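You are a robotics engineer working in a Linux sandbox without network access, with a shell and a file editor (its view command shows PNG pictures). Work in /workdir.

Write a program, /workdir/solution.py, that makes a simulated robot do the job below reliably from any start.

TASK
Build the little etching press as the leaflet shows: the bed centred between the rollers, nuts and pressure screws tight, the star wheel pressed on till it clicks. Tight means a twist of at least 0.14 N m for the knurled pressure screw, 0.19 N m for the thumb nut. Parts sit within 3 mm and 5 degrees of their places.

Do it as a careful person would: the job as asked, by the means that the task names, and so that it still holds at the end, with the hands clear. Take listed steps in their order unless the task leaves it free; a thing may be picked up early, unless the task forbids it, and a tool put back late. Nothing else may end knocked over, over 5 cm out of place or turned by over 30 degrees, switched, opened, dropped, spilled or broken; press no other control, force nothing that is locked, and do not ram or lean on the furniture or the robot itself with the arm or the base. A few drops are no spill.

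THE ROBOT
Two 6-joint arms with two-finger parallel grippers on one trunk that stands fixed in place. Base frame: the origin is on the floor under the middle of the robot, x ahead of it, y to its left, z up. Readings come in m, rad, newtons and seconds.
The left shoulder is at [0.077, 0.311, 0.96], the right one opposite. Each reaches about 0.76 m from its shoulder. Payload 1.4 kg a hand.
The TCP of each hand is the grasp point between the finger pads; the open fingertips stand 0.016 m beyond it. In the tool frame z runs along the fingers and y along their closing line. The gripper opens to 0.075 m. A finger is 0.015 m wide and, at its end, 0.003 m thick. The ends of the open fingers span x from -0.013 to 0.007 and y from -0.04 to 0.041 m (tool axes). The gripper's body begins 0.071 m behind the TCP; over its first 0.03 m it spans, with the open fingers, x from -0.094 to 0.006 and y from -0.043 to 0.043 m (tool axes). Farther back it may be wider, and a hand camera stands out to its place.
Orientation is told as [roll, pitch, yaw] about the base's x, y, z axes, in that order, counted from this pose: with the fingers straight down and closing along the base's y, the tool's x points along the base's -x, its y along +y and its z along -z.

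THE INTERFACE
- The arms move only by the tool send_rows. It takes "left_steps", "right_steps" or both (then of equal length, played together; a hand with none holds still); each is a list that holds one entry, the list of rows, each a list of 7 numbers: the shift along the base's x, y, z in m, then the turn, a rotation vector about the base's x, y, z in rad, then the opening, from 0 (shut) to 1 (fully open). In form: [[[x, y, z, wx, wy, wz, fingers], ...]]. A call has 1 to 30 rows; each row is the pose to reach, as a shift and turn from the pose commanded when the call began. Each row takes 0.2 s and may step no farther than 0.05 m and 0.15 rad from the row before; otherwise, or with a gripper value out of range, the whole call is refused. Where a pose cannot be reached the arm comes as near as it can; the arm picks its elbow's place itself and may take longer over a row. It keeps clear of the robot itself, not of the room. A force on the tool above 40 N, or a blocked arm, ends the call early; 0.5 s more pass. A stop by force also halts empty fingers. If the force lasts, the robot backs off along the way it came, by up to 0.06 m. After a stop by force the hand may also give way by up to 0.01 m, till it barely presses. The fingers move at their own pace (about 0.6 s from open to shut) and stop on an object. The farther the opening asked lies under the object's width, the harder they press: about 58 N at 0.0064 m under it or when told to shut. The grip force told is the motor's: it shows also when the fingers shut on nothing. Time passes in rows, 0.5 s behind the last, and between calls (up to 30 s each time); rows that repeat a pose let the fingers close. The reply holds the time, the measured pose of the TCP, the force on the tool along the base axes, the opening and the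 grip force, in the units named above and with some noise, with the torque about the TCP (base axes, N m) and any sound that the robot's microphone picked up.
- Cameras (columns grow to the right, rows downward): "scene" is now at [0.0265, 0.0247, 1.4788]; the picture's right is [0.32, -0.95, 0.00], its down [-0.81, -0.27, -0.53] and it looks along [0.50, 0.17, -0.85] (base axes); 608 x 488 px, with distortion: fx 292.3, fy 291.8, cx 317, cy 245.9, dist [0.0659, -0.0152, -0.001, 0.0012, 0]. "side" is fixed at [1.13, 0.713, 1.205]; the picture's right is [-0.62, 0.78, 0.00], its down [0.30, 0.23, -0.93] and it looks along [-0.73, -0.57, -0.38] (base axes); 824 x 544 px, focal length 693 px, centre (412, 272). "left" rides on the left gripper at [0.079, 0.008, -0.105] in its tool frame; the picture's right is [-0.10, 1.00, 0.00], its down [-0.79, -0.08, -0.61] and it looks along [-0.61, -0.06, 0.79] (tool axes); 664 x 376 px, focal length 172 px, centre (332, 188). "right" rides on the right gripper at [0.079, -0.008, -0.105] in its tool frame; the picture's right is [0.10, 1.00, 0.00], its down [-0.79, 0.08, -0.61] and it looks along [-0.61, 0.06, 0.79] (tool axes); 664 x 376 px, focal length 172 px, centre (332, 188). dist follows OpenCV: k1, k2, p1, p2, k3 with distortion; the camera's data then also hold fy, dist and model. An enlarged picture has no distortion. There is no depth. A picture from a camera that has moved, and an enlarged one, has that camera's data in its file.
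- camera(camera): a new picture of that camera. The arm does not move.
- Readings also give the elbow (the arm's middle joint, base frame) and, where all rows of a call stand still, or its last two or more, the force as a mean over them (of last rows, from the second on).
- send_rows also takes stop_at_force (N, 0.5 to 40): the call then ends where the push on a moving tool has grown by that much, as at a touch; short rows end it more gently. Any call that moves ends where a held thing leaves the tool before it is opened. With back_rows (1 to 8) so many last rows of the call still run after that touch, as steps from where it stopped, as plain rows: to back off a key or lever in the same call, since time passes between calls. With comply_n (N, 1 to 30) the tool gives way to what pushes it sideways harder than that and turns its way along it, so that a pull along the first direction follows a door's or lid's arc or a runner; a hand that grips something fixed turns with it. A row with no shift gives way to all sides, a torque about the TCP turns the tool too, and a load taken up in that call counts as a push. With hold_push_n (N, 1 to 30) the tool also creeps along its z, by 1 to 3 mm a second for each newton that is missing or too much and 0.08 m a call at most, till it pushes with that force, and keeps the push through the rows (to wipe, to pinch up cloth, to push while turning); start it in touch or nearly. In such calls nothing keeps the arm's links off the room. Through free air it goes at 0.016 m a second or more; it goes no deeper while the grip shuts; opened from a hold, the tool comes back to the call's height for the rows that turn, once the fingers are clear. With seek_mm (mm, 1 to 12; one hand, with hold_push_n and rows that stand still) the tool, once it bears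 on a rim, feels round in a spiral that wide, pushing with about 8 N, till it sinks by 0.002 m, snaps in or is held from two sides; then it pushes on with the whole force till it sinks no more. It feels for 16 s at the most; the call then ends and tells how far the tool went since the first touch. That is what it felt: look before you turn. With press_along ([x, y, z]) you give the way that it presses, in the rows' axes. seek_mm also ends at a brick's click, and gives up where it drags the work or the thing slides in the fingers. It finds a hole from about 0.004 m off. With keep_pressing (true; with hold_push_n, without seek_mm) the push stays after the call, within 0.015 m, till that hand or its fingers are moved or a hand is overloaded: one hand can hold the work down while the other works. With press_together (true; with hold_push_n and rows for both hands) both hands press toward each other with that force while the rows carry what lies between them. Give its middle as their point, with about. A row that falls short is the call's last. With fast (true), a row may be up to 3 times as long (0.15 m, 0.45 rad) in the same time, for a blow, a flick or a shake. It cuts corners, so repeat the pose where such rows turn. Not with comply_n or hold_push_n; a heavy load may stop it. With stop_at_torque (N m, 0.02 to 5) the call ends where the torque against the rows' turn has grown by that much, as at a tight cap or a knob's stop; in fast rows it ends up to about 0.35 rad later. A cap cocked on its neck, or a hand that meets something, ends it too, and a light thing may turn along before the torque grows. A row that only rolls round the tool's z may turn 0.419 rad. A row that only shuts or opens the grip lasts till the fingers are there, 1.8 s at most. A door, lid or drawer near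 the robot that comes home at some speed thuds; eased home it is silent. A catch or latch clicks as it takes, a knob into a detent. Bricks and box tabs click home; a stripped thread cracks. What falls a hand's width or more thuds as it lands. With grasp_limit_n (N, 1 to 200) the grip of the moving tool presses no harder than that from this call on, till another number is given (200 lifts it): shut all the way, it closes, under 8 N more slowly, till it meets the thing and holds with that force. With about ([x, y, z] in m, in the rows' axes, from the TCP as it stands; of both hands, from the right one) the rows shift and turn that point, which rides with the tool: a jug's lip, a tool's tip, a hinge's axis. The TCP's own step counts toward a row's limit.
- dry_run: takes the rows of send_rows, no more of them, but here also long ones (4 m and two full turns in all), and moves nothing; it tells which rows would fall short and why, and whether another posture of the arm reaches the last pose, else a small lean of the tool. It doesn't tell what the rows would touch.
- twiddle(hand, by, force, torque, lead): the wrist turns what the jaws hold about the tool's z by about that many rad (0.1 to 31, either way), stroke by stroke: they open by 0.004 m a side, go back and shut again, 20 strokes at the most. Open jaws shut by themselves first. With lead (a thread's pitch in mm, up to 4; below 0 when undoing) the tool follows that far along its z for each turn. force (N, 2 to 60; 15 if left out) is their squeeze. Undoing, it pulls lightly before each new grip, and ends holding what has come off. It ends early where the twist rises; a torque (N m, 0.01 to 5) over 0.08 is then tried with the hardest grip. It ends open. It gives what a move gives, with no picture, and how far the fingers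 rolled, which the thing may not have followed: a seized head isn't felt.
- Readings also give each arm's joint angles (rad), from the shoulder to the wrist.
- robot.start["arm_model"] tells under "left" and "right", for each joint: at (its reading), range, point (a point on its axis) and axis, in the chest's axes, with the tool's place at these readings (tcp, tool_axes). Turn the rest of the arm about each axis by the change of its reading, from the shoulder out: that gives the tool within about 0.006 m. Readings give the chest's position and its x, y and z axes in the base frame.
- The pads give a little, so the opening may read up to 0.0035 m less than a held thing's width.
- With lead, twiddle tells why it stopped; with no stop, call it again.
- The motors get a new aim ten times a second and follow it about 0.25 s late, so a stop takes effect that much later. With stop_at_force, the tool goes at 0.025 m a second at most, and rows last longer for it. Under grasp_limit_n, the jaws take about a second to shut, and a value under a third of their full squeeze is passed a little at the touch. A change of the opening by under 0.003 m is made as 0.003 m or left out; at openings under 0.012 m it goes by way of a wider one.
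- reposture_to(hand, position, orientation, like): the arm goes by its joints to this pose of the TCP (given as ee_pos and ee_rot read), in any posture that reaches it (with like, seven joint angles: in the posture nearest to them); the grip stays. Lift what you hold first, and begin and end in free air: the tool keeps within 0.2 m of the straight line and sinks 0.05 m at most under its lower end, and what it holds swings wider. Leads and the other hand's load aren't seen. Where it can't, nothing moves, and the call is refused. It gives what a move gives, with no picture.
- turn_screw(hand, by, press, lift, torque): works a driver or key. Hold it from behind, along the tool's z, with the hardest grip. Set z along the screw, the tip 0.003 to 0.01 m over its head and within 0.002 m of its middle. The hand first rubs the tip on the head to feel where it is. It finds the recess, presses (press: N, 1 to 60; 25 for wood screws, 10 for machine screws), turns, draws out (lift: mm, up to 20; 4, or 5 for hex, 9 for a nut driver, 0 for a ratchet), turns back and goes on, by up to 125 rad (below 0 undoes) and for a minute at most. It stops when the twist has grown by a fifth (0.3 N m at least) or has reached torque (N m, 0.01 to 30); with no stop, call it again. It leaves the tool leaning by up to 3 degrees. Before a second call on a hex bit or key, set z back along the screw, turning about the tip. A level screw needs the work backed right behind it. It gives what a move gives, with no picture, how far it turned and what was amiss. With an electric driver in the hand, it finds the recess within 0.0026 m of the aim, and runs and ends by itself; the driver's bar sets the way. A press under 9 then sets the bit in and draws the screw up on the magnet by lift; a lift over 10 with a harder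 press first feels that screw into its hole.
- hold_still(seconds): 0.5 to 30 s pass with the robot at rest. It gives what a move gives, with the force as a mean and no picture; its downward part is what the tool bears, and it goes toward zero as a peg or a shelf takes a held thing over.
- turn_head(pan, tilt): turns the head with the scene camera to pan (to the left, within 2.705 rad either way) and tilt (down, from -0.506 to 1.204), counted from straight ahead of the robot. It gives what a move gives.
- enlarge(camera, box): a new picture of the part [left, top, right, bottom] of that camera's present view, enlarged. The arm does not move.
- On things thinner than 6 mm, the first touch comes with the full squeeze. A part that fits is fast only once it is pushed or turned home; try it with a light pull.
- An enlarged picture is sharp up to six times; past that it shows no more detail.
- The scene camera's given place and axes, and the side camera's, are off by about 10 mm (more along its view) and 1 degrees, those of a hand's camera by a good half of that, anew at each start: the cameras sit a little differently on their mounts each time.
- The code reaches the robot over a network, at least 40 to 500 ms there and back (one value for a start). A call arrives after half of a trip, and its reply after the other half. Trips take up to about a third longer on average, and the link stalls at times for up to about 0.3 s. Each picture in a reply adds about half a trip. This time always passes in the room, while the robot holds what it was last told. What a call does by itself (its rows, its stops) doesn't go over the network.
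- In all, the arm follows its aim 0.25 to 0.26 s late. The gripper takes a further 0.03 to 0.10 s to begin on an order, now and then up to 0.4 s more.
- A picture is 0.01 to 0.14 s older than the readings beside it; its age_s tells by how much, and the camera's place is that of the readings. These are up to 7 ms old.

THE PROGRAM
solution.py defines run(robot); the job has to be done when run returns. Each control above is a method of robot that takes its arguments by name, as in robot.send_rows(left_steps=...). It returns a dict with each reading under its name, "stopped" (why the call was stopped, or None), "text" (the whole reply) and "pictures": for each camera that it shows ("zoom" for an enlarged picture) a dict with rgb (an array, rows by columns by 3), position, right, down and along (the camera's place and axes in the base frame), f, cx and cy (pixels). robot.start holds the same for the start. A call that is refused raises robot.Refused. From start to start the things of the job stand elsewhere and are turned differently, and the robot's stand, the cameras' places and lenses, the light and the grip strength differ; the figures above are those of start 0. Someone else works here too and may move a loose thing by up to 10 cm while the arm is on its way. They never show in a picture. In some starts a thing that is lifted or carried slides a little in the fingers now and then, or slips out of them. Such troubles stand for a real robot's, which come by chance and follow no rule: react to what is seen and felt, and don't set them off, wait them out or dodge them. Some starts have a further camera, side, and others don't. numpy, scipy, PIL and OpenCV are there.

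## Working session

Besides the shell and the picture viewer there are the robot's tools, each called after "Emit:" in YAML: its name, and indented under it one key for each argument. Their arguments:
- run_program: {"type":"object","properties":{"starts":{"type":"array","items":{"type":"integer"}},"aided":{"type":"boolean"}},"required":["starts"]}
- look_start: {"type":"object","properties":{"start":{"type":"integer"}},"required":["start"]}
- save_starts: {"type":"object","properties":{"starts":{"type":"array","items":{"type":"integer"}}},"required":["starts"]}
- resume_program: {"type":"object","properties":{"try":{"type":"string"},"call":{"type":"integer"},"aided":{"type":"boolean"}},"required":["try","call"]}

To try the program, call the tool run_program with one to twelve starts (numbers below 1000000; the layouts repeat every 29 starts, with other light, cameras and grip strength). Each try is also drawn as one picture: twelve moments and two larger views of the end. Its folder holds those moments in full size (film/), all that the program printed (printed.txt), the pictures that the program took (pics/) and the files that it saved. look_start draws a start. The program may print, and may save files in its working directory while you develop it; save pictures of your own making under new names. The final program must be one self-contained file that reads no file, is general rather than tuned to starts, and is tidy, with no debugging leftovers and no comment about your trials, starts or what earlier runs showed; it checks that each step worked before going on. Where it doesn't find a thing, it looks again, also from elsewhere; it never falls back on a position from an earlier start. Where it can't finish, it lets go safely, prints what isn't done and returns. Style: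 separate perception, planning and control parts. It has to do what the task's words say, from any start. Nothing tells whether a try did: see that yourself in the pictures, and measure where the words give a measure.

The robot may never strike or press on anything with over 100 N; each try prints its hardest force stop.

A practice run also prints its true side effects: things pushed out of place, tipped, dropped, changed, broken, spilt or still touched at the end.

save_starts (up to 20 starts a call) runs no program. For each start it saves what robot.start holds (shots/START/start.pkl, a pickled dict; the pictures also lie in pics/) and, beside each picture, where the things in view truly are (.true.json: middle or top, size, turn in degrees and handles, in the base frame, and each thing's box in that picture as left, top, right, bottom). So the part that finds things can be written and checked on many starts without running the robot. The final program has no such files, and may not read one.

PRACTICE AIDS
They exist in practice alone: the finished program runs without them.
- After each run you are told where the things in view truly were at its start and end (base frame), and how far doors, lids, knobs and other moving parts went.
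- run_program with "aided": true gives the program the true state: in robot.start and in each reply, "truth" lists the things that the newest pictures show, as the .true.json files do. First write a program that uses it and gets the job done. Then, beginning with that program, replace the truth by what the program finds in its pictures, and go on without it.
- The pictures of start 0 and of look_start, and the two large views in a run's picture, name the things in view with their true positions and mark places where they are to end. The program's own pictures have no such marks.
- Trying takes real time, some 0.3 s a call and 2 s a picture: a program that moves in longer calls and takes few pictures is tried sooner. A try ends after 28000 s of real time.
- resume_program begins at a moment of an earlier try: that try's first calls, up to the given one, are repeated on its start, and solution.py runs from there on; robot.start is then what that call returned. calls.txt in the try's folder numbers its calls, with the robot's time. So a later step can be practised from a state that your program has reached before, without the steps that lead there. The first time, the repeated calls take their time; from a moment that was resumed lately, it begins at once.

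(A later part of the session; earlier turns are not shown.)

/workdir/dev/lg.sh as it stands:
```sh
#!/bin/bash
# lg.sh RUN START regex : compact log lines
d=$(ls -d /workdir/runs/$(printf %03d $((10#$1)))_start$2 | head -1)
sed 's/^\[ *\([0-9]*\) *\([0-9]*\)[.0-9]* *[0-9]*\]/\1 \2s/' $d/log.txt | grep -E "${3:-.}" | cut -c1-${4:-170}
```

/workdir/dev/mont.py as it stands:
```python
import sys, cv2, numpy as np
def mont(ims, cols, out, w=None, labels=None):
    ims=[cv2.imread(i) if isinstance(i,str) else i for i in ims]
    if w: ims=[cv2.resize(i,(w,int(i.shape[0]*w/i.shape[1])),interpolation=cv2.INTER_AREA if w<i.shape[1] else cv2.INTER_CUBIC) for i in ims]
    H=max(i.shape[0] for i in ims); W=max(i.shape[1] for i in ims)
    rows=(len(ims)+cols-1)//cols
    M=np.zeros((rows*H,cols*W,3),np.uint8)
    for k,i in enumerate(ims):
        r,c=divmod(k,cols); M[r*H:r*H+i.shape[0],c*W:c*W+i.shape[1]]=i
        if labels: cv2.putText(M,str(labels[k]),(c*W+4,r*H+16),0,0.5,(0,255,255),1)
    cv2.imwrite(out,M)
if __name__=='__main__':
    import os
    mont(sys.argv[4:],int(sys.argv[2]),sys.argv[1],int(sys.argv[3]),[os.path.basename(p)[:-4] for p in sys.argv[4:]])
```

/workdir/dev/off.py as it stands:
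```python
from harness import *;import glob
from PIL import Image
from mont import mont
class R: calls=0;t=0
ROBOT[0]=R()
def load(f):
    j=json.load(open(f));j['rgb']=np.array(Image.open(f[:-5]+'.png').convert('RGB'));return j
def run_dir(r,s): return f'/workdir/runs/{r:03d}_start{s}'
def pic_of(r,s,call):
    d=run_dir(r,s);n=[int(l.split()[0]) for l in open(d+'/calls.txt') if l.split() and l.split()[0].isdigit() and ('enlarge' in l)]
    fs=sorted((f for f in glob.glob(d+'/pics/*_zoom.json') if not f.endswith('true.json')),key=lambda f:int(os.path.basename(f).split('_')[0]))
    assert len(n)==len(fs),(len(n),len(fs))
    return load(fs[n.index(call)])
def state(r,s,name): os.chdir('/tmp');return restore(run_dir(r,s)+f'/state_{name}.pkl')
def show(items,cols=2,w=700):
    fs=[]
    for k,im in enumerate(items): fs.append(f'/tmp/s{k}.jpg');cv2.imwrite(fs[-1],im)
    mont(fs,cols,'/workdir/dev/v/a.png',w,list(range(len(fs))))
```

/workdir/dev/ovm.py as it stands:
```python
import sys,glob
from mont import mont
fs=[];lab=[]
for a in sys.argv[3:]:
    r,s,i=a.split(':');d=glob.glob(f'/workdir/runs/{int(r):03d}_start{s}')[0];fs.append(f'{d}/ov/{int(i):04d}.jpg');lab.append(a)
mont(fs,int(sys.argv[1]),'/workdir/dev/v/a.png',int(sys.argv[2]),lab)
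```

Emit:
run_program:
  starts: [16,18,19,24,25,26]
  aided: true

```text
start 16: the program crashed; ended at 2852 s after 1471 calls; force stops 0; side effects: mp holder tipped; mp stand on the floor; mp lower on the floor; mp upper on the floor; mp bed on the floor; mp holder on the floor; picture: runs/047_start16/film.png
truly, at the start (base frame, m): press stand middle [0.536, 0.049, 0.825], turned -92.0 degrees; long drive roller middle [0.387, 0.387, 0.765], turned -2.0 degrees; short pressure roller middle [0.464, 0.384, 0.765], turned 159.0 degrees; press bed middle [0.487, 0.2, 0.751], turned -84.0 degrees; bearing block middle [0.321, 0.099, 0.754], turned 90.0 degrees; bridge middle [0.542, 0.411, 0.748], turned -3.0 degrees; bearing block middle [0.508, -0.458, 0.754], turned -115.0 degrees; bridge middle [0.66, 0.254, 0.748], turned -166.0 degrees; knurled pressure screw middle [0.564, -0.297, 0.768], turned -99.0 degrees; thumb nut middle [0.306, -0.162, 0.747], turned -89.0 degrees; thumb nut middle [0.566, -0.174, 0.747], turned -110.0 degrees; knurled pressure screw middle [0.555, -0.356, 0.768], turned -99.0 degrees; thumb nut middle [0.437, -0.263, 0.747], turned -85.0 degrees; thumb nut middle [0.554, -0.22, 0.747], turned -84.0 degrees; star wheel middle [0.44, -0.12, 0.754], turned -157.0 degrees; roller cradle middle [0.427, 0.391, 0.747], turned -102.0 degrees
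truly, at the end (base frame, m): press stand middle [-0.049, -0.501, 0.069], turned 88.0 degrees; long drive roller middle [-0.049, -0.488, 0.079], turned 35.0 degrees; short pressure roller middle [-0.05, -0.533, 0.068], turned 43.0 degrees; press bed middle [-0.13, -0.517, 0.067], turned 132.0 degrees; bearing block middle [-0.05, -0.559, 0.012], turned -92.0 degrees; bridge middle [-0.052, -0.581, 0.012], turned -92.0 degrees; bearing block middle [-0.235, -0.529, 0.011], turned 130.0 degrees; bridge middle [-0.051, -0.574, 0.13], turned -93.0 degrees; knurled pressure screw middle [-0.052, -0.596, 0.128], turned -34.0 degrees; thumb nut middle [-0.007, -0.594, 0.013], turned 178.0 degrees; thumb nut middle [-0.095, -0.592, 0.013], turned 175.0 degrees; knurled pressure screw middle [-0.052, -0.604, 0.014], turned 6.0 degrees; thumb nut middle [-0.095, -0.588, 0.131], turned 164.0 degrees; thumb nut middle [-0.007, -0.59, 0.131], turned 9.0 degrees; star wheel middle [0.608, -1.194, 0.014], turned 56.0 degrees; roller cradle middle [0.427, 0.391, 0.747], turned -102.0 degrees
trouble: dropped
trouble: dropped
trouble: no bearing block is in sight
trouble: no bearing block is in sight
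trouble: no bearing block is in sight
trouble: no bearing block is in sight
trouble: dropped
trouble: the left arm was stopped on its way: stopped in row 6 (left hand): the held thing left the tool; the commanded pose is now the measured one
trouble: dropped
trouble: dropped
trouble: the fingers missed the thumb nut
trouble: dropped
trouble: the pressure screw does not find its thread
trouble: the stand is not in sight
trouble: the stand is not in sight
trouble: the stand is not in sight
trouble: the stand is not in sight
trouble: the stand is not in sight
trouble: the stand is not in sight
trouble: the stand is not in sight
Traceback (most recent call last):
  File "solution.py", line 3, in run
    def run(robot): harness.main(robot)
                    ~~~~~~~~~~~~^^^^^^^
  File "/workdir/dev/harness.py", line 119, in main
    import exp;return exp.main(old)
                      ~~~~~~~~^^^^^
  File "/workdir/dev/exp.py", line 38, in main
    B.build();B.withdraw()
    ~~~~~~~^^
  File "/workdir/src/o_job.py", line 130, in build
    self.persist(lambda: self.advance(self.open_seats(seats)))
    ~~~~~~~~~~~~^^^^^^^^^^^^^^^^^^^^^^^^^^^^^^^^^^^^^^^^^^^^^^
  File "/workdir/src/o_job.py", line 110, in persist
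    raise Mishap("too many tries")
core.Mishap: too many tries

start 18: the program ran to its end; ended at 5344 s after 2679 calls; force stops 0; side effects: mp bridge0 on the floor; mp nut1 on the floor; mp nut3 on the floor; mp block0 was dropped, not set down; mp bridge0 was dropped, not set down; picture: runs/047_start18/film.png
truly, at the start (base frame, m): press stand middle [0.537, 0.154, 0.825], turned -86.0 degrees; long drive roller middle [0.402, 0.478, 0.765], turned 9.0 degrees; short pressure roller middle [0.478, 0.489, 0.765], turned 170.0 degrees; press bed middle [0.463, 0.314, 0.751], turned -93.0 degrees; bearing block middle [0.362, 0.026, 0.754], turned 83.0 degrees; bridge middle [0.652, 0.377, 0.748], turned 137.0 degrees; bearing block middle [0.366, 0.085, 0.754], turned 84.0 degrees; bridge middle [0.717, 0.266, 0.748], turned 137.0 degrees; knurled pressure screw middle [0.609, -0.22, 0.768], turned -90.0 degrees; thumb nut middle [0.43, -0.121, 0.747], turned -101.0 degrees; thumb nut middle [0.51, -0.145, 0.747], turned -92.0 degrees; knurled pressure screw middle [0.609, -0.28, 0.768], turned -90.0 degrees; thumb nut middle [0.448, -0.203, 0.747], turned -59.0 degrees; thumb nut middle [0.363, -0.151, 0.747], turned -95.0 degrees; star wheel middle [0.678, -0.023, 0.754], turned -36.0 degrees; roller cradle middle [0.44, 0.489, 0.747], turned -91.0 degrees
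truly, at the end (base frame, m): press stand middle [0.535, 0.156, 0.825], turned -84.0 degrees; long drive roller middle [0.536, 0.145, 0.812], turned -174.0 degrees; short pressure roller middle [0.535, 0.156, 0.854], turned 6.0 degrees; press bed middle [0.535, 0.157, 0.841], turned -84.0 degrees; bearing block middle [-0.019, 0.193, 0.057], turned -27.0 degrees; bridge middle [0.427, 0.542, 0.008], turned -138.0 degrees; bearing block middle [0.541, 0.097, 0.874], turned 95.0 degrees; bridge middle [0.528, 0.215, 0.898], turned 96.0 degrees; knurled pressure screw middle [0.528, 0.215, 0.921], turned -29.0 degrees; thumb nut middle [0.572, 0.219, 0.915], turned -79.0 degrees; thumb nut middle [0.42, -0.986, 0.013], turned -162.0 degrees; knurled pressure screw middle [0.513, -0.318, 0.751], turned 154.0 degrees; thumb nut middle [0.584, 0.102, 0.915], turned -38.0 degrees; thumb nut middle [0.238, -0.024, 0.007], turned -72.0 degrees; star wheel middle [0.543, 0.072, 0.812], turned -174.0 degrees; roller cradle middle [0.439, 0.493, 0.747], turned -90.0 degrees
trouble: dropped
trouble: dropped
trouble: no bearing block is in sight
trouble: no bearing block is in sight
trouble: no bearing block is in sight
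trouble: no bearing block is in sight
trouble: dropped
trouble: the bridge did not stay where it was put
trouble: the bridge is not where it was
trouble: the bridge is not where it was
trouble: no bridge is in sight
trouble: dropped
trouble: dropped
trouble: no thumb nut is in sight
trouble: no hand can bring a thumb nut to its place
trouble: no hand can bring a thumb nut to its place
trouble: no hand can bring a thumb nut to its place
trouble: no hand can bring a thumb nut to its place
trouble: no hand can bring a thumb nut to its place
trouble: no hand can bring a thumb nut to its place
trouble: no hand can bring a thumb nut to its place
trouble: dropped
trouble: the pressure screw does not find its thread
trouble: the pressure screw does not find its thread
trouble: the pressure screw does not find its thread
trouble: the pressure screw does not find its thread
trouble: dropped

start 19: the program ran to its end; ended at 811 s after 338 calls; force stops 0; side effects: mp upper on the floor; picture: runs/047_start19/film.png
truly, at the start (base frame, m): press stand middle [0.52, 0.098, 0.825], turned -89.0 degrees; long drive roller middle [0.405, 0.445, 0.765], turned 6.0 degrees; short pressure roller middle [0.482, 0.451, 0.765], turned 166.0 degrees; press bed middle [0.427, 0.236, 0.751], turned -89.0 degrees; bearing block middle [0.374, -0.084, 0.754], turned -49.0 degrees; bridge middle [0.643, 0.306, 0.748], turned -12.0 degrees; bearing block middle [0.514, -0.32, 0.754], turned 173.0 degrees; bridge middle [0.612, 0.544, 0.748], turned -34.0 degrees; knurled pressure screw middle [0.641, -0.251, 0.768], turned -107.0 degrees; thumb nut middle [0.388, -0.198, 0.747], turned -33.0 degrees; thumb nut middle [0.398, -0.13, 0.747], turned -93.0 degrees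; knurled pressure screw middle [0.623, -0.308, 0.768], turned -107.0 degrees; thumb nut middle [0.373, -0.279, 0.747], turned -97.0 degrees; thumb nut middle [0.453, -0.292, 0.747], turned -75.0 degrees; star wheel middle [0.548, -0.099, 0.754], turned 105.0 degrees; roller cradle middle [0.444, 0.454, 0.747], turned -95.0 degrees
truly, at the end (base frame, m): press stand middle [0.52, 0.098, 0.825], turned -89.0 degrees; long drive roller middle [0.521, 0.086, 0.812], turned 1.0 degrees; short pressure roller middle [0.05, 0.64, 0.018], turned -99.0 degrees; press bed middle [0.52, 0.099, 0.841], turned -89.0 degrees; bearing block middle [0.374, -0.084, 0.754], turned -49.0 degrees; bridge middle [0.643, 0.306, 0.748], turned -12.0 degrees; bearing block middle [0.514, -0.32, 0.754], turned 173.0 degrees; bridge middle [0.612, 0.544, 0.748], turned -34.0 degrees; knurled pressure screw middle [0.641, -0.251, 0.768], turned -107.0 degrees; thumb nut middle [0.388, -0.198, 0.747], turned -33.0 degrees; thumb nut middle [0.398, -0.13, 0.747], turned -93.0 degrees; knurled pressure screw middle [0.623, -0.308, 0.768], turned -107.0 degrees; thumb nut middle [0.373, -0.279, 0.747], turned -97.0 degrees; thumb nut middle [0.453, -0.292, 0.747], turned -75.0 degrees; star wheel middle [0.548, -0.099, 0.754], turned 105.0 degrees; roller cradle middle [0.32, 0.487, 0.747], turned -114.0 degrees
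trouble: dropped
trouble: no short pressure roller is in sight
trouble: no short pressure roller is in sight
trouble: no short pressure roller is in sight

start 24: the program ran to its end; ended at 6617 s after 2996 calls; force stops 0; side effects: mp block1 on the floor; mp nut3 on the floor; picture: runs/047_start24/film.png
truly, at the start (base frame, m): press stand middle [0.429, 0.033, 0.825], turned -96.0 degrees; long drive roller middle [0.363, 0.347, 0.765], turned 31.0 degrees; short pressure roller middle [0.43, 0.386, 0.765], turned -168.0 degrees; press bed middle [0.479, 0.19, 0.751], turned -90.0 degrees; bearing block middle [0.513, -0.397, 0.754], turned -109.0 degrees; bridge middle [0.635, 0.364, 0.748], turned 92.0 degrees; bearing block middle [0.357, -0.197, 0.754], turned -180.0 degrees; bridge middle [0.668, 0.204, 0.748], turned 26.0 degrees; knurled pressure screw middle [0.611, -0.315, 0.768], turned -81.0 degrees; thumb nut middle [0.412, -0.132, 0.747], turned -76.0 degrees; thumb nut middle [0.494, -0.247, 0.747], turned -84.0 degrees; knurled pressure screw middle [0.62, -0.374, 0.768], turned -81.0 degrees; thumb nut middle [0.427, -0.194, 0.747], turned 5.0 degrees; thumb nut middle [0.365, -0.277, 0.747], turned -111.0 degrees; star wheel middle [0.621, -0.159, 0.754], turned -49.0 degrees; roller cradle middle [0.394, 0.372, 0.747], turned -69.0 degrees
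truly, at the end (base frame, m): press stand middle [0.429, 0.033, 0.825], turned -96.0 degrees; long drive roller middle [0.427, 0.022, 0.812], turned -6.0 degrees; short pressure roller middle [0.428, 0.033, 0.854], turned -3.0 degrees; press bed middle [0.428, 0.033, 0.841], turned -96.0 degrees; bearing block middle [0.423, -0.026, 0.874], turned -96.0 degrees; bridge middle [0.44, 0.154, 0.748], turned -24.0 degrees; bearing block middle [-0.763, -0.211, 0.011], turned -118.0 degrees; bridge middle [0.668, 0.204, 0.748], turned 26.0 degrees; knurled pressure screw middle [0.405, -0.046, 0.754], turned 84.0 degrees; thumb nut middle [0.391, 0.096, 0.915], turned 83.0 degrees; thumb nut middle [0.478, 0.087, 0.915], turned -156.0 degrees; knurled pressure screw middle [0.337, -0.07, 0.75], turned -177.0 degrees; thumb nut middle [0.466, -0.031, 0.915], turned 10.0 degrees; thumb nut middle [-3.891, -4.642, 0.013], turned -22.0 degrees; star wheel middle [0.419, -0.051, 0.812], turned -6.0 degrees; roller cradle middle [0.386, 0.369, 0.747], turned -69.0 degrees
trouble: dropped
trouble: dropped
trouble: the bearing block is not where it was
trouble: no bearing block is in sight
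trouble: no bearing block is in sight
trouble: no bearing block is in sight
trouble: dropped
trouble: the bridge is not where it was
trouble: the bridge is not where it was
trouble: the bridge does not lie as it seemed to
trouble: the bridge did not stay where it was put
trouble: the bridge does not lie as it seemed to
trouble: the bridge is not in the hand
trouble: the bridge did not stay where it was put
trouble: dropped
trouble: dropped
trouble: the right arm was stopped on its way: stopped in row 20 (right hand): the held thing left the tool; the commanded pose is now the measured one
trouble: the thumb nut is not where it was
trouble: no thumb nut is in sight
trouble: no thumb nut is in sight
trouble: no thumb nut is in sight
trouble: dropped
trouble: the pressure screw does not find its thread
trouble: the pressure screw does not find its thread
trouble: the pressure screw does not find its thread
trouble: the pressure screw did not stay where it was put
trouble: the pressure screw does not find its thread
trouble: the pressure screw does not find its thread
trouble: the pressure screw does not find its thread
trouble: the pressure screw does not find its thread
trouble: dropped
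trouble: the star wheel has slid in the fingers
trouble: the star wheel is not where it was

start 25: the program ran to its end; ended at 4088 s after 1748 calls; force stops 0; side effects: mp block1 on the floor; mp nut2 on the floor; picture: runs/047_start25/film.png
truly, at the start (base frame, m): press stand middle [0.568, 0.048, 0.825], turned -95.0 degrees; long drive roller middle [0.51, 0.384, 0.765], turned 41.0 degrees; short pressure roller middle [0.57, 0.432, 0.765], turned -159.0 degrees; press bed middle [0.52, 0.21, 0.751], turned -90.0 degrees; bearing block middle [0.616, -0.224, 0.754], turned 61.0 degrees; bridge middle [0.402, 0.385, 0.748], turned 159.0 degrees; bearing block middle [0.369, -0.184, 0.754], turned -3.0 degrees; bridge middle [0.7, 0.241, 0.748], turned -27.0 degrees; knurled pressure screw middle [0.701, -0.199, 0.768], turned -89.0 degrees; thumb nut middle [0.429, -0.249, 0.747], turned -178.0 degrees; thumb nut middle [0.541, -0.289, 0.747], turned -119.0 degrees; knurled pressure screw middle [0.702, -0.259, 0.768], turned -89.0 degrees; thumb nut middle [0.398, -0.324, 0.747], turned -97.0 degrees; thumb nut middle [0.539, -0.339, 0.747], turned -70.0 degrees; star wheel middle [0.501, -0.143, 0.754], turned -87.0 degrees; roller cradle middle [0.537, 0.413, 0.747], turned -60.0 degrees
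truly, at the end (base frame, m): press stand middle [0.568, 0.048, 0.825], turned -95.0 degrees; long drive roller middle [0.567, 0.037, 0.812], turned 174.0 degrees; short pressure roller middle [0.568, 0.049, 0.854], turned 174.0 degrees; press bed middle [0.566, 0.047, 0.841], turned -95.0 degrees; bearing block middle [0.563, -0.011, 0.874], turned 85.0 degrees; bridge middle [0.573, 0.106, 0.898], turned 85.0 degrees; bearing block middle [-0.123, -0.276, 0.013], turned -136.0 degrees; bridge middle [0.563, -0.011, 0.898], turned -96.0 degrees; knurled pressure screw middle [0.573, 0.106, 0.921], turned -104.0 degrees; thumb nut middle [0.606, -0.015, 0.915], turned -171.0 degrees; thumb nut middle [0.518, -0.007, 0.915], turned -37.0 degrees; knurled pressure screw middle [0.563, -0.011, 0.921], turned -90.0 degrees; thumb nut middle [0.169, -0.358, 0.007], turned 81.0 degrees; thumb nut middle [0.617, 0.102, 0.915], turned -71.0 degrees; star wheel middle [0.56, -0.036, 0.812], turned 174.0 degrees; roller cradle middle [0.518, 0.407, 0.747], turned -64.0 degrees
trouble: dropped
trouble: dropped
trouble: no bearing block is in sight
trouble: no bearing block is in sight
trouble: no bearing block is in sight
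trouble: no bearing block is in sight
trouble: the bridge is not where it was
trouble: dropped
trouble: dropped
trouble: dropped
trouble: the thumb nut does not lie as it seemed to
trouble: no thumb nut is in sight
trouble: no thumb nut is in sight
trouble: no thumb nut is in sight
trouble: no thumb nut is in sight
trouble: dropped
trouble: the hand does not get to the pressure screw
trouble: dropped

start 26: the program crashed; ended at 3765 s after 1491 calls; force stops 0; side effects: mp block0 on the floor; mp nut0 on the floor; picture: runs/047_start26/film.png
truly, at the start (base frame, m): press stand middle [0.59, 0.076, 0.825], turned -93.0 degrees; long drive roller middle [0.506, 0.417, 0.765], turned -9.0 degrees; short pressure roller middle [0.581, 0.403, 0.765], turned 151.0 degrees; press bed middle [0.525, 0.254, 0.751], turned -96.0 degrees; bearing block middle [0.435, 0.143, 0.754], turned 117.0 degrees; bridge middle [0.746, 0.326, 0.748], turned -102.0 degrees; bearing block middle [0.541, -0.299, 0.754], turned 111.0 degrees; bridge middle [0.371, 0.327, 0.748], turned 176.0 degrees; knurled pressure screw middle [0.598, -0.268, 0.768], turned -87.0 degrees; thumb nut middle [0.368, -0.185, 0.747], turned -101.0 degrees; thumb nut middle [0.473, -0.089, 0.747], turned -103.0 degrees; knurled pressure screw middle [0.6, -0.328, 0.768], turned -87.0 degrees; thumb nut middle [0.385, -0.298, 0.747], turned 84.0 degrees; thumb nut middle [0.472, -0.289, 0.747], turned -68.0 degrees; star wheel middle [0.602, -0.113, 0.754], turned -41.0 degrees; roller cradle middle [0.545, 0.416, 0.747], turned -110.0 degrees
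truly, at the end (base frame, m): press stand middle [0.583, -0.04, 0.829], turned -92.0 degrees; long drive roller middle [0.584, -0.033, 0.815], turned 109.0 degrees; short pressure roller middle [0.582, -0.069, 0.837], turned 50.0 degrees; press bed middle [0.583, -0.057, 0.833], turned -92.0 degrees; bearing block middle [1.111, 0.615, 0.014], turned -73.0 degrees; bridge middle [0.582, -0.091, 0.908], turned -92.0 degrees; bearing block middle [0.581, -0.108, 0.789], turned 88.0 degrees; bridge middle [-0.026, 0.186, 0.057], turned 9.0 degrees; knurled pressure screw middle [0.493, -0.293, 0.751], turned 96.0 degrees; thumb nut middle [0.068, -0.325, 0.007], turned -7.0 degrees; thumb nut middle [0.625, -0.108, 0.913], turned -152.0 degrees; knurled pressure screw middle [0.581, -0.113, 0.913], turned -104.0 degrees; thumb nut middle [0.623, -0.146, 0.802], turned 16.0 degrees; thumb nut middle [0.535, -0.143, 0.802], turned -35.0 degrees; star wheel middle [0.602, -0.113, 0.754], turned -41.0 degrees; roller cradle middle [0.545, 0.415, 0.747], turned -109.0 degrees
trouble: dropped
trouble: no bearing block is in sight
trouble: no bearing block is in sight
trouble: no bearing block is in sight
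trouble: no hand can bring a bearing block to its place
trouble: dropped
trouble: no bridge is in sight
trouble: no bridge is in sight
trouble: no bridge is in sight
trouble: no hand can bring a bridge to its place
trouble: dropped
trouble: dropped
trouble: the thumb nut is not where it was
trouble: no thumb nut is in sight
trouble: no thumb nut is in sight
trouble: no thumb nut is in sight
trouble: dropped
trouble: the pressure screw has slid in the fingers
trouble: the right arm was stopped on its way: stopped in row 11 (right hand): the held thing left the tool; the commanded pose is now the measured one
trouble: the stand is not in sight
trouble: the stand is not in sight
trouble: the stand is not in sight
trouble: the stand is not in sight
trouble: the stand is not in sight
Traceback (most recent call last):
  File "solution.py", line 3, in run
    def run(robot): harness.main(robot)
                    ~~~~~~~~~~~~^^^^^^^
  File "/workdir/dev/harness.py", line 119, in main
    import exp;return exp.main(old)
                      ~~~~~~~~^^^^^
  File "/workdir/dev/exp.py", line 38, in main
    B.build();B.withdraw()
    ~~~~~~~^^
  File "/workdir/src/o_job.py", line 130, in build
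    self.persist(lambda: self.advance(self.open_seats(seats)))
    ~~~~~~~~~~~~^^^^^^^^^^^^^^^^^^^^^^^^^^^^^^^^^^^^^^^^^^^^^^
  File "/workdir/src/o_job.py", line 110, in persist
    raise Mishap("too many tries")
core.Mishap: too many tries
```

```bash
cd /workdir; for s in 16 18 19 24 25 26; do echo == $s; dev/lg.sh 047 $s 'DROPPED|GAVEUP|righting' 110; done; dev/lg.sh 047 16 'TRANSFER|MISHAP|STOP|pull|first turn|seen|felt|sink|MOVED' 150 | tail -75
```

```text
== 16
152 239s DROPPED short pressure roller [473.19, 331.88, 974.88] False
208 335s DROPPED bearing block [398.24, -457.63, 882.15] True
639 1509s GAVEUP bearing block
657 1550s DROPPED bridge [534.28, 414.79, 803.75] False
817 1800s DROPPED thumb nut [308.65, -101.48, 960.57] True
902 1936s DROPPED thumb nut [428.84, -156.16, 922.78] True
1068 2198s DROPPED pressure screw [582.13, -178.5, 1025.7] False
== 18
81 106s DROPPED long drive roller [397.67, 422.69, 809.01] False
223 321s DROPPED bearing block [319.52, 102.13, 972.63] True
582 1266s GAVEUP bearing block
594 1292s DROPPED bridge [560.49, 416.58, 894.1] True
654 1370s righting 64
670 1396s righting 64
844 1807s GAVEUP bridge
859 1838s DROPPED thumb nut [272.74, -87.17, 842.94] True
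1043 2285s DROPPED thumb nut [537.64, -102.51, 970.3] False
1418 3264s GAVEUP thumb nut
1662 3946s GAVEUP thumb nut
1705 4006s DROPPED pressure screw [615.79, -282.5, 840.31] False
1832 4177s righting 78
2538 5137s GAVEUP pressure screw
2561 5174s DROPPED star wheel [647.14, 10.19, 849.38] False
== 19
160 260s DROPPED short pressure roller [472.68, 426.7, 974.65] False
338 807s GAVEUP short pressure roller
== 24
80 138s DROPPED long drive roller [350.74, 377.81, 894.02] False
197 358s DROPPED bearing block [249.46, -206.04, 961.93] True
610 1572s GAVEUP bearing block
626 1617s DROPPED bridge [627.37, 385.26, 946.6] False
743 1901s GAVEUP bridge
743 1901s righting 64
776 1966s righting 64
810 2031s righting 64
853 2124s righting 64
871 2171s righting 64
901 2216s GAVEUP bridge
916 2259s DROPPED thumb nut [414.56, -123.17, 804.19] False
974 2362s DROPPED thumb nut [400.82, -226.56, 984.86] False
1171 2848s righting 50
1581 4050s GAVEUP thumb nut
1596 4084s DROPPED pressure screw [636.79, -363.39, 975.22] False
2020 4840s GAVEUP pressure screw
2037 4870s GAVEUP pressure screw
2629 5940s GAVEUP pressure screw
2652 5993s DROPPED star wheel [587.16, -89.76, 911.01] False
== 25
150 225s DROPPED short pressure roller [586.27, 435.24, 845.93] False
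210 323s DROPPED bearing block [308.82, -178.45, 880.41] True
602 1401s GAVEUP bearing block
630 1449s DROPPED bridge [393.45, 293.71, 840.97] False
744 1621s DROPPED thumb nut [367.07, -250.38, 851.79] True
919 2091s DROPPED thumb nut [441.28, -306.62, 862.52] True
1189 2811s righting 78
1486 3651s GAVEUP thumb nut
1504 3682s DROPPED pressure screw [708.82, -265.95, 990.01] False
1587 3814s righting 78
1695 3990s DROPPED star wheel [497.26, -149.78, 970.52] False
== 26
211 335s DROPPED bearing block [345.02, 220.04, 899.58] True
556 1339s GAVEUP bearing block
571 1374s DROPPED bridge [326.82, 323.11, 989.7] True
884 2277s GAVEUP bridge
900 2312s DROPPED thumb nut [300.81, -154.86, 938.94] True
1054 2738s DROPPED thumb nut [436.95, -209.74, 906.89] True
1369 3569s GAVEUP thumb nut
1384 3597s DROPPED pressure screw [589.11, -270.49, 999.43] False
1133 2302s seen [1.1, 0.8, 16.6, 12.5, 2.7, 19.2]
1135 2305s felt [-4.9, -4.6, 12.7] [3.4, 4.4, 0.4]
1137 2308s sink [-2.7, -3.8, 6.5, -6.2, 17.9, 6.1] [-1.9, -2.3, 2.9]
1138 2311s first turn 46.438
1139 2313s pull 9.172 [-0.4, -1.7, -3.0]
1176 2372s seen [-0.6, -1.1, 16.4, -20.2, 30.7, 0.0]
1178 2375s felt [0.4, 0.1, 16.0] [-3.4, -3.2, 0.4]
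1180 2377s sink [6.1, 4.4, 12.7, 37.5, -44.9, 1.9] [4.8, 2.6, 1.5]
1182 2380s sink [6.0, 4.1, 12.6, 23.0, -33.5, 2.8] [-0.2, -1.1, 1.7]
1183 2382s pull 35.971 [0.5, 0.7, -2.3]
1200 2406s seen [-0.1, 0.2, 16.8, 17.6, -32.2, 25.1]
1202 2409s felt [-2.8, -1.9, 17.4] [1.9, 0.9, 0.8]
1204 2412s felt [4.2, 4.3, 16.9] [-1.9, -2.3, 1.9]
1206 2415s felt [-4.1, -5.6, 12.0] [3.7, 3.1, 0.8]
1208 2418s sink [-2.2, -3.8, 6.4, -28.0, 27.5, 1.0] [-3.6, -2.6, 1.1]
1209 2422s first turn 36.168
1210 2424s pull 7.870 [-1.5, -1.6, -2.8]
1226 2449s seen [-4.0, -5.1, 7.1, -20.9, 26.5, -16.8]
1227 2454s first turn 35.086
1228 2455s pull 4.755 [-1.3, -3.7, -7.3]
1231 2459s TRANSFER pressure screw right 0.726  None tilt 75.000
1269 2519s seen [-4.4, -4.3, 12.6, -47.6, 65.2, -9.9]
1271 2522s sink [1.0, 0.9, 11.4, 21.0, -35.9, 4.4] [-3.8, -3.0, 4.5]
1273 2525s sink [0.5, 1.0, 6.8, 0.2, -3.7, 3.9] [-4.1, -2.0, 3.2]
1274 2530s first turn 82.037
1275 2532s pull 8.959 [-0.1, -0.6, -4.1]
1284 2546s seen [-0.6, -0.3, 6.7, 29.9, -7.2, -28.1]
1285 2552s first turn 80.196
1286 2554s pull 5.096 [5.0, 1.5, -7.9]
1289 2562s MOVED press stand [536.0, 47.0, 825.0, -93.0]
1289 2562s MOVED press bed [536.0, 47.0, 841.0, -93.0]
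1312 2597s seen [-0.8, -0.3, 13.9, 12.1, 2.9, 1.0]
1314 2599s sink [-1.9, -4.8, 5.7, -8.0, -21.1, -0.7] [0.4, 0.2, 2.5]
1315 2604s first turn 81.279
1316 2606s pull 8.966 [-0.4, -0.8, -3.1]
1325 2620s seen [-1.6, -1.9, 12.0, 7.2, -11.5, -5.0]
1327 2624s sink [-2.2, -2.4, 5.8, 17.9, -9.8, -4.7] [-1.4, -0.7, -0.6]
1328 2628s first turn 75.908
1329 2630s pull 7.882 [1.1, 1.5, -7.6]
1338 2644s seen [-2.2, -2.5, 10.9, 17.7, -8.1, -28.1]
1340 2648s sink [-0.5, -0.1, 7.1, 7.6, 5.9, -17.2] [-1.8, -0.6, -1.1]
1341 2653s first turn 75.019
1342 2655s pull 7.022 [1.5, -0.3, -6.7]
1351 2669s seen [1.1, 1.3, 12.2, 51.1, -31.8, -19.7]
1353 2673s sink [0.6, 0.9, 10.7, 21.3, -4.0, -8.4] [-0.6, 0.9, -2.4]
1355 2676s sink [0.8, 0.8, 8.1, 16.5, -1.0, -5.4] [-0.8, 0.6, -0.6]
1356 2681s first turn 70.673
1357 2683s pull 5.018 [0.7, 0.2, -7.9]
1373 2708s seen [0.8, 1.6, 11.8, 68.5, -27.3, -15.4]
1375 2711s sink [1.1, 1.4, 9.6, 25.7, 1.7, -6.8] [-0.7, 0.0, -2.0]
1377 2714s sink [-0.6, -0.4, 7.6, -17.0, 32.2, -9.8] [0.0, -0.3, -0.5]
1378 2719s first turn 70.424
1379 2720s pull 5.218 [1.2, -0.6, -7.3]
1411 2768s seen [-1.5, -0.6, 13.5, -5.6, 5.7, 27.1]
1413 2770s sink [-2.5, -4.9, 7.6, -6.6, 4.3, 3.3] [-0.9, -1.1, 1.6]
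1414 2774s first turn 66.137
1415 2775s pull 9.320 [1.0, -0.5, -3.3]
1431 2800s seen [-4.1, -5.8, 10.9, 1.1, 13.5, -10.6]
1433 2803s sink [-3.1, -4.5, 7.7, -2.9, 10.3, -8.8] [-1.8, -1.4, -1.2]
1434 2807s first turn 65.396
1435 2809s pull 7.330 [0.0, -1.6, -7.5]
1436 2811s MISHAP the pressure screw does not find its thread
1439 2816s MOVED press stand [531.0, 39.0, 825.0, -98.0]
1439 2816s MOVED press bed [531.0, 39.0, 841.0, -98.0]
1440 2821s MOVED press stand [275.0, -505.0, 835.0, -149.0]
1441 2821s MOVED press stand [209.0, -513.0, 791.0, -144.0]
1442 2821s MOVED press stand [-49.0, -501.0, 69.0, 88.0]
1444 2821s MISHAP the stand is not in sight
1445 2826s STOP stopped in row 1 (right hand): the held thing left the tool; the commanded pose is now the measured one
1451 2828s MISHAP the stand is not in sight
1455 2828s MISHAP the stand is not in sight
1459 2828s MISHAP the stand is not in sight
1463 2828s MISHAP the stand is not in sight
1467 2828s MISHAP the stand is not in sight
1471 2828s MISHAP the stand is not in sight
```

```bash
cd /workdir && sed -n 205,224p runs/047_start25/calls.txt | cut -c1-100; cd dev; cat > /tmp/v.py <<'E'
import sys;sys.path.insert(0,'/workdir/dev')
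from off import *
def first_pics(r,s,call,n=3):
    d=run_dir(r,s);c=[int(l.split()[0]) for l in open(d+'/calls.txt') if l.split() and l.split()[0].isdigit() and 'enlarge' in l]
    return [pic_of(r,s,k)['rgb'][...,::-1].copy() for k in [k for k in c if k>call][1:1+n]]
show(first_pics(47,25,210)+first_pics(47,26,211),3,600)
E
python /tmp/v.py
```

```text
205 313.4 s enlarge
206 314.9 s send_rows
207 317.3 s send_rows
208 317.5 s enlarge
209 321.1 s send_rows
210 323.0 s send_rows
211 324.8 s send_rows
212 326.2 s send_rows
213 328.3 s send_rows
214 333.0 s send_rows
215 333.2 s enlarge
216 333.7 s enlarge
217 334.1 s enlarge
218 334.5 s enlarge
219 335.9 s enlarge
220 338.6 s enlarge
221 339.8 s enlarge
222 340.9 s enlarge
223 341.9 s enlarge
224 342.4 s enlarge
```

View /workdir/dev/v/a.png

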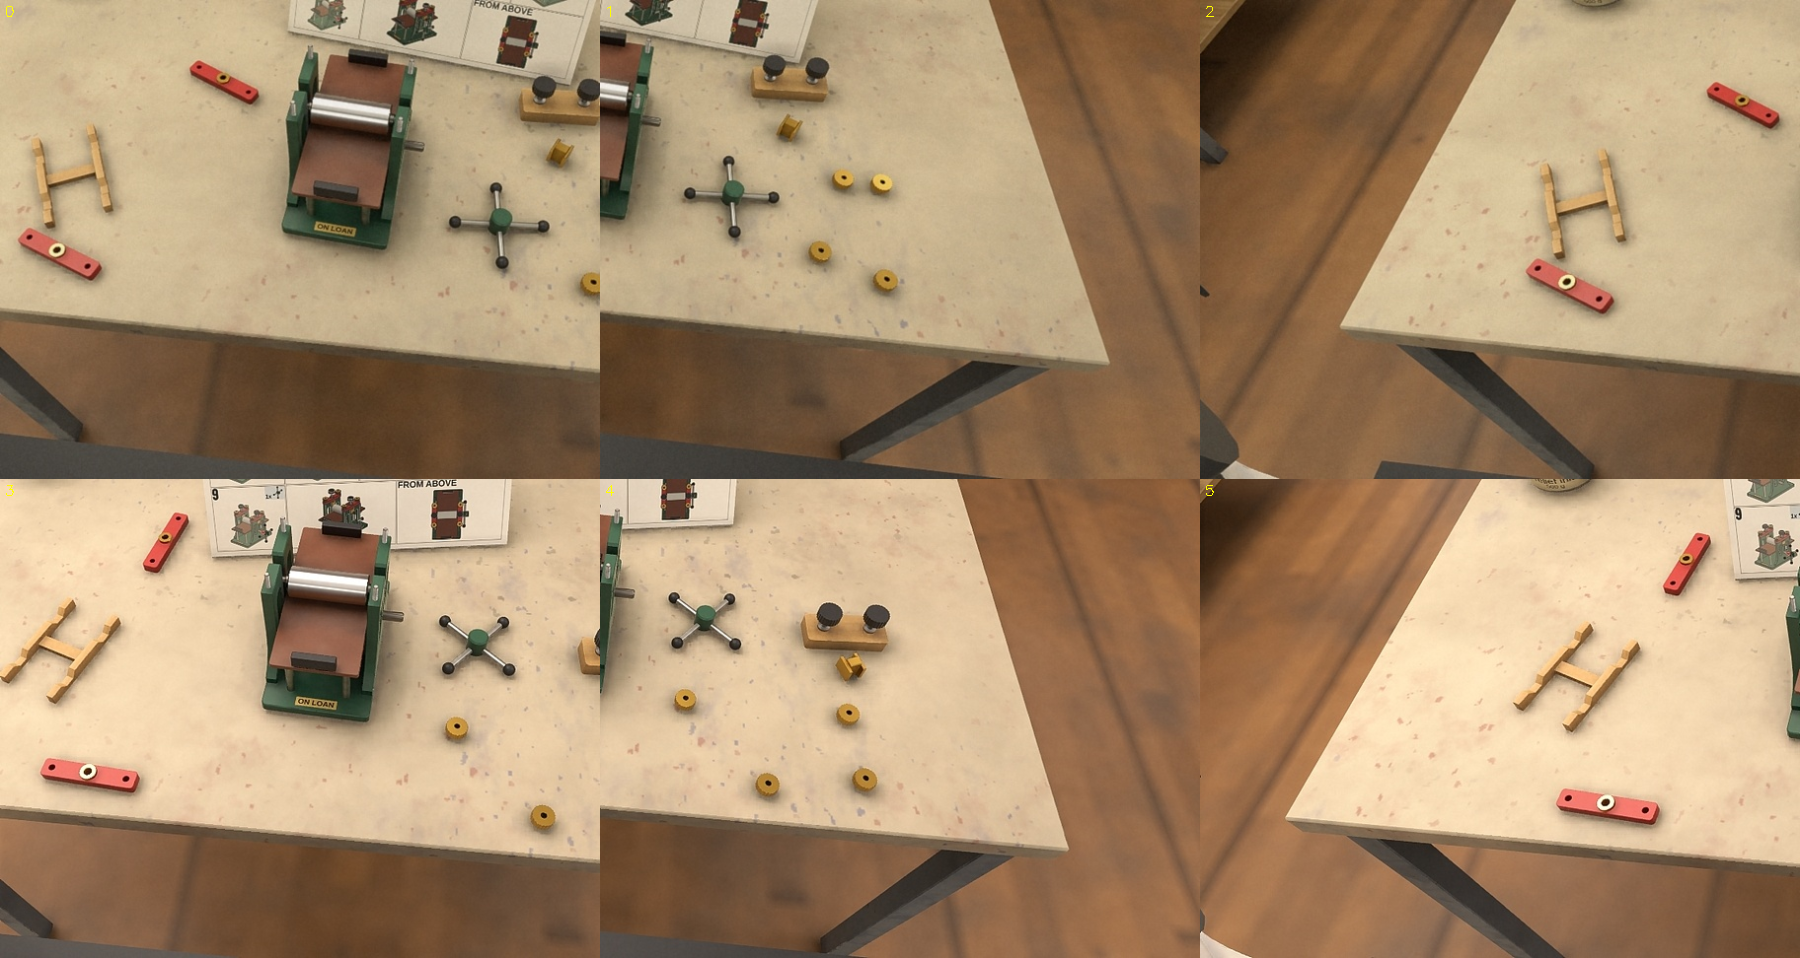

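```bash
cd /workdir && dev/lg.sh 047 26 'TRANSFER|MISHAP|STOP|pull|first turn|seen|felt|sink|MOVED|DONE' 130 | awk '$1>1380' | head -32; echo; dev/lg.sh 047 24 'TRANSFER|MISHAP|STOP|ADDED|width|down|lying.*bridge|DONE' 130 | awk '$1>620 && $1<800' | grep -v " 0\.[1-5][0-9] e"
```

```text
1384 3597s MISHAP dropped
1391 3603s TRANSFER pressure screw right 0.727  None tilt 65.000
1420 3651s seen [-2.2, -3.0, 10.7, -10.1, 1.2, -14.1]
1422 3654s sink [0.6, 1.8, 6.9, -0.4, 2.2, -5.5] [-5.7, -5.4, 2.4]
1423 3657s first turn 31.837
1424 3659s pull 7.949 [-2.8, -1.9, -2.3]
1434 3676s seen [-0.3, 0.2, 7.4, 3.1, 0.7, -16.5]
1435 3679s first turn 31.150
1436 3681s pull 9.835 [0.8, -0.8, -5.8]
1452 3706s seen [-3.5, -3.4, 6.9, -14.4, 7.1, -13.9]
1453 3710s first turn 26.305
1454 3712s pull 5.988 [-1.7, -3.6, -7.4]
1463 3727s MISHAP the pressure screw has slid in the fingers
1466 3733s MOVED press stand [589.0, 74.0, 826.0, -93.0]
1467 3736s MOVED press stand [583.0, -42.0, 829.0, -92.0]
1467 3736s STOP stopped in row 11 (right hand): the held thing left the tool; the commanded pose is now the measured one
1468 3737s MOVED press stand [583.0, -40.0, 829.0, -92.0]
1469 3738s MISHAP the right arm was stopped on its way: stopped in row 11 (right hand): the held thing left the tool; the commande
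1475 3744s MISHAP the stand is not in sight
1479 3744s MISHAP the stand is not in sight
1483 3744s MISHAP the stand is not in sight
1487 3744s MISHAP the stand is not in sight
1491 3744s MISHAP the stand is not in sight

623 1613s STOP stopped in row 7 (left hand): the held thing left the tool; the commanded pose is now the measured one
626 1617s MISHAP dropped
664 1705s lying 922 left bridge r0 0.95 e69 f430 [666.8, 211.4, 742.1] 116.2
667 1718s lying 925 right bridge r0 0.92 e14 f373 [655.4, 225.5, 741.1] 117.0
667 1718s lying 929 right bridge r90 0.63 e8 f373 [646.8, 215.6, 751.7] 117.9
667 1718s lying 930 right bridge r179 0.95 e36 f373 [653.4, 221.6, 756.3] 117.8
671 1731s lying 936 left bridge r0 0.96 e52 f319 [656.2, 221.8, 741.0] 117.3
671 1731s lying 940 left bridge r90 0.69 e32 f319 [647.9, 217.8, 750.3] 117.3
671 1731s lying 941 left bridge r179 0.97 e69 f319 [655.0, 221.3, 754.5] 117.5
677 1753s lying 951 right bridge r179 0.93 e11 f293 [654.2, 231.6, 756.9] 115.1
689 1801s lying 952 right bridge r0 0.95 e68 f535 [658.7, 220.8, 742.1] 115.0
690 1801s lying 957 right bridge r179 0.88 e90 f535 [654.6, 219.5, 755.9] 116.4
690 1801s lying 958 right bridge r90 0.94 e60 f535 [633.9, 391.9, 752.7] -172.9
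693 1801s lying 965 right bridge r90 0.90 e121 f1034 [632.3, 390.8, 753.5] -172.9
693 1801s ADDED bridge [632.26, 390.81, 753.48] [90.0, 0.0, 0.0] 0.899
699 1823s ADDED bearing block [447.13, -45.84, 753.75] [0.0, 90.0, 0.0] 0.806
699 1823s TRANSFER bridge left 0.650  None tilt 45.000
701 1833s MISHAP the bridge is not where it was
710 1843s lying 998 scene bridge r0 0.93 e130 f1498 [655.1, 222.2, 741.1] 117.6
710 1843s ADDED bridge [655.08, 222.17, 741.08] [0.0, 0.0, 0.0] 0.925
715 1843s TRANSFER bridge left 0.652  None tilt 45.000
717 1863s MISHAP the bridge is not where it was
725 1873s lying 1030 scene bridge r0 0.93 e132 f1498 [655.1, 222.2, 741.1] 117.6
725 1873s ADDED bridge [655.09, 222.19, 741.05] [0.0, 0.0, 0.0] 0.931
729 1873s TRANSFER bridge left 0.652  None tilt 45.000
731 1891s MISHAP the bridge does not lie as it seemed to
743 1901s TRANSFER bridge left 0.989 makeshift [0.5, 0.26] tilt 90.000
745 1919s lying 1074 left bridge r90 0.73 e101 f465 [624.6, 390.2, 755.4] -172.8
755 1936s width 0.012 [0.9, 0.1, 1.3]
760 1949s down [0.3, -5.9, 1.0, 6.2, 2.3, -8.6] [-0.4, -0.3, 1.6]
764 1954s MISHAP the bridge did not stay where it was put
772 1966s lying 1083 scene bridge r90 0.95 e153 f1490 [509.1, 250.4, 752.3] 88.1
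772 1966s lying 1084 scene bridge r179 0.62 e41 f1490 [512.1, 250.2, 759.9] 88.5
772 1966s ADDED bridge [509.12, 250.44, 752.31] [90.0, 0.0, 0.0] 0.950
776 1966s TRANSFER bridge left 1.175 makeshift [0.4, 0.18] tilt 90.000
778 1985s lying 1097 left bridge r90 0.78 e133 f437 [510.3, 250.6, 752.4] 88.0
786 1998s width 0.015 [-0.1, 0.6, 0.3]
791 2011s down [-0.0, 4.5, 1.7, -1.7, -4.1, 4.0] [-1.6, -0.5, 0.1]
795 2016s lying 1101 left bridge r0 0.70 e70 f347 [394.3, 179.8, 759.3] 36.5
795 2016s lying 1103 left bridge r90 0.82 e70 f347 [405.2, 169.4, 751.2] 36.7
795 2016s lying 1104 left bridge r179 0.64 e52 f347 [407.2, 166.6, 758.0] 36.7
795 2016s TRANSFER bridge left 1.074  None tilt 30.000
797 2022s lying 1106 left bridge r90 0.60 e49 f361 [423.6, 166.8, 751.1] -143.6
797 2022s MISHAP the bridge does not lie as it seemed to
```

```bash
cd /workdir && dev/lg.sh 047 24 'track|lying.*bridge|in seat|TRANSFER|MISHAP' 170 | awk '$1>640 && $1<732' | grep -v "r90\|r179" | cut -c1-150
```

```text
643 1628s track 916 scene 0.76 n589 f1051 innov [0.0, -0.0, 0.0, -0.0, -0.1, 0.1] resid [0.0, -0.0, 0.0, -0.0, -0.0, 0.0]
644 1628s in seat bridge scene 0.516 355 [-2.8, -5.9, -7.2, 0.9, -12.6, -1.8]
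646 1651s track 917 left 0.72 n458 f357 innov [-0.9, -1.6, -0.7, -0.9, 1.3, -1.7] resid [-0.6, -1.2, -0.5, -1.1, 0.9, -1.2]
647 1651s in seat bridge left 0.483 517 [0.1, 1.6, -1.4, 12.8, -10.8, 3.4]
650 1663s track 918 right 0.77 n353 f304 innov [-0.0, 0.9, 0.9, 1.1, -0.2, 3.3] resid [-0.0, 0.7, 0.7, 0.9, -0.2, 1.7]
651 1663s in seat bridge right 0.413 487 [-0.4, -5.7, -12.2, 3.6, -0.7, -2.6]
653 1672s track 919 scene 0.76 n590 f1051 innov [0.1, 0.1, 0.0, -0.0, -0.1, -0.6] resid [0.0, 0.0, 0.0, 0.0, -0.0, -0.0]
654 1672s in seat bridge scene 0.408 296 [0.4, -3.2, -0.0, 0.7, -2.5, 17.0]
656 1680s track 920 left 0.75 n355 f328 innov [-0.6, -0.9, -0.4, -0.7, 1.2, -2.7] resid [-0.5, -0.6, -0.4, -0.6, 1.0, -1.5]
657 1680s in seat bridge left 0.451 513 [2.8, 6.7, -8.4, 8.3, 5.8, 0.4]
660 1693s track 921 right 0.72 n559 f324 innov [-1.5, 1.7, 0.2, 1.2, 1.4, 2.4] resid [-1.0, 1.1, 0.1, 1.1, 1.2, 1.6]
661 1693s in seat bridge right 0.458 353 [-2.7, -4.4, -7.4, 3.7, -1.7, 2.1]
664 1705s lying 922 left bridge r0 0.95 e69 f430 [666.8, 211.4, 742.1] 116.2
667 1718s lying 925 right bridge r0 0.92 e14 f373 [655.4, 225.5, 741.1] 117.0
671 1731s lying 936 left bridge r0 0.96 e52 f319 [656.2, 221.8, 741.0] 117.3
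689 1801s lying 952 right bridge r0 0.95 e68 f535 [658.7, 220.8, 742.1] 115.0
689 1801s lying 953 right bridge r0 0.49 e8 f535 [632.3, 401.4, 743.0] 7.2
693 1801s lying 964 right bridge r0 0.48 e9 f1034 [627.3, 398.0, 745.1] 7.4
699 1823s TRANSFER bridge left 0.650  None tilt 45.000
701 1833s lying 995 left bridge r0 0.44 e-4 f361 [662.4, 224.2, 745.3] 116.6
701 1833s lying 996 left bridge r0 0.48 e10 f361 [666.9, 215.2, 744.3] 116.1
701 1833s MISHAP the bridge is not where it was
705 1843s track 997 scene 0.76 n591 f1050 innov [0.3, -0.2, 0.0, -0.1, -0.1, 0.2] resid [0.1, -0.0, 0.0, -0.0, -0.1, -0.0]
710 1843s lying 998 scene bridge r0 0.93 e130 f1498 [655.1, 222.2, 741.1] 117.6
715 1843s TRANSFER bridge left 0.652  None tilt 45.000
717 1863s lying 1027 left bridge r0 0.46 e4 f358 [662.2, 224.3, 745.3] 116.4
717 1863s MISHAP the bridge is not where it was
721 1873s track 1029 scene 0.76 n588 f1051 innov [0.1, 0.0, 0.0, -0.0, -0.1, -0.2] resid [0.0, 0.0, 0.0, 0.0, -0.0, -0.0]
725 1873s lying 1030 scene bridge r0 0.93 e132 f1498 [655.1, 222.2, 741.1] 117.6
729 1873s TRANSFER bridge left 0.652  None tilt 45.000
731 1891s lying 1051 left bridge r0 0.45 e-0 f354 [661.8, 224.7, 745.4] 116.3
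731 1891s MISHAP the bridge does not lie as it seemed to
```

```bash
cd /workdir/dev && python ovm.py 3 600 47:24:922 47:24:936 47:24:995 47:24:996 47:24:998 47:24:1051; ./lg.sh 047 24 'lying.*bridge' 130 | awk '$1<70 || $1==731'
```

```text
55 89s lying 34 scene bridge r0 0.93 e131 f1498 [655.2, 221.8, 741.3] 117.6
56 89s lying 35 scene bridge r0 0.91 e116 f1496 [617.3, 381.0, 741.3] 3.6
731 1891s lying 1051 left bridge r0 0.45 e-0 f354 [661.8, 224.7, 745.4] 116.3
731 1891s lying 1052 left bridge r179 0.58 e31 f354 [673.1, 213.3, 756.5] 122.6
```

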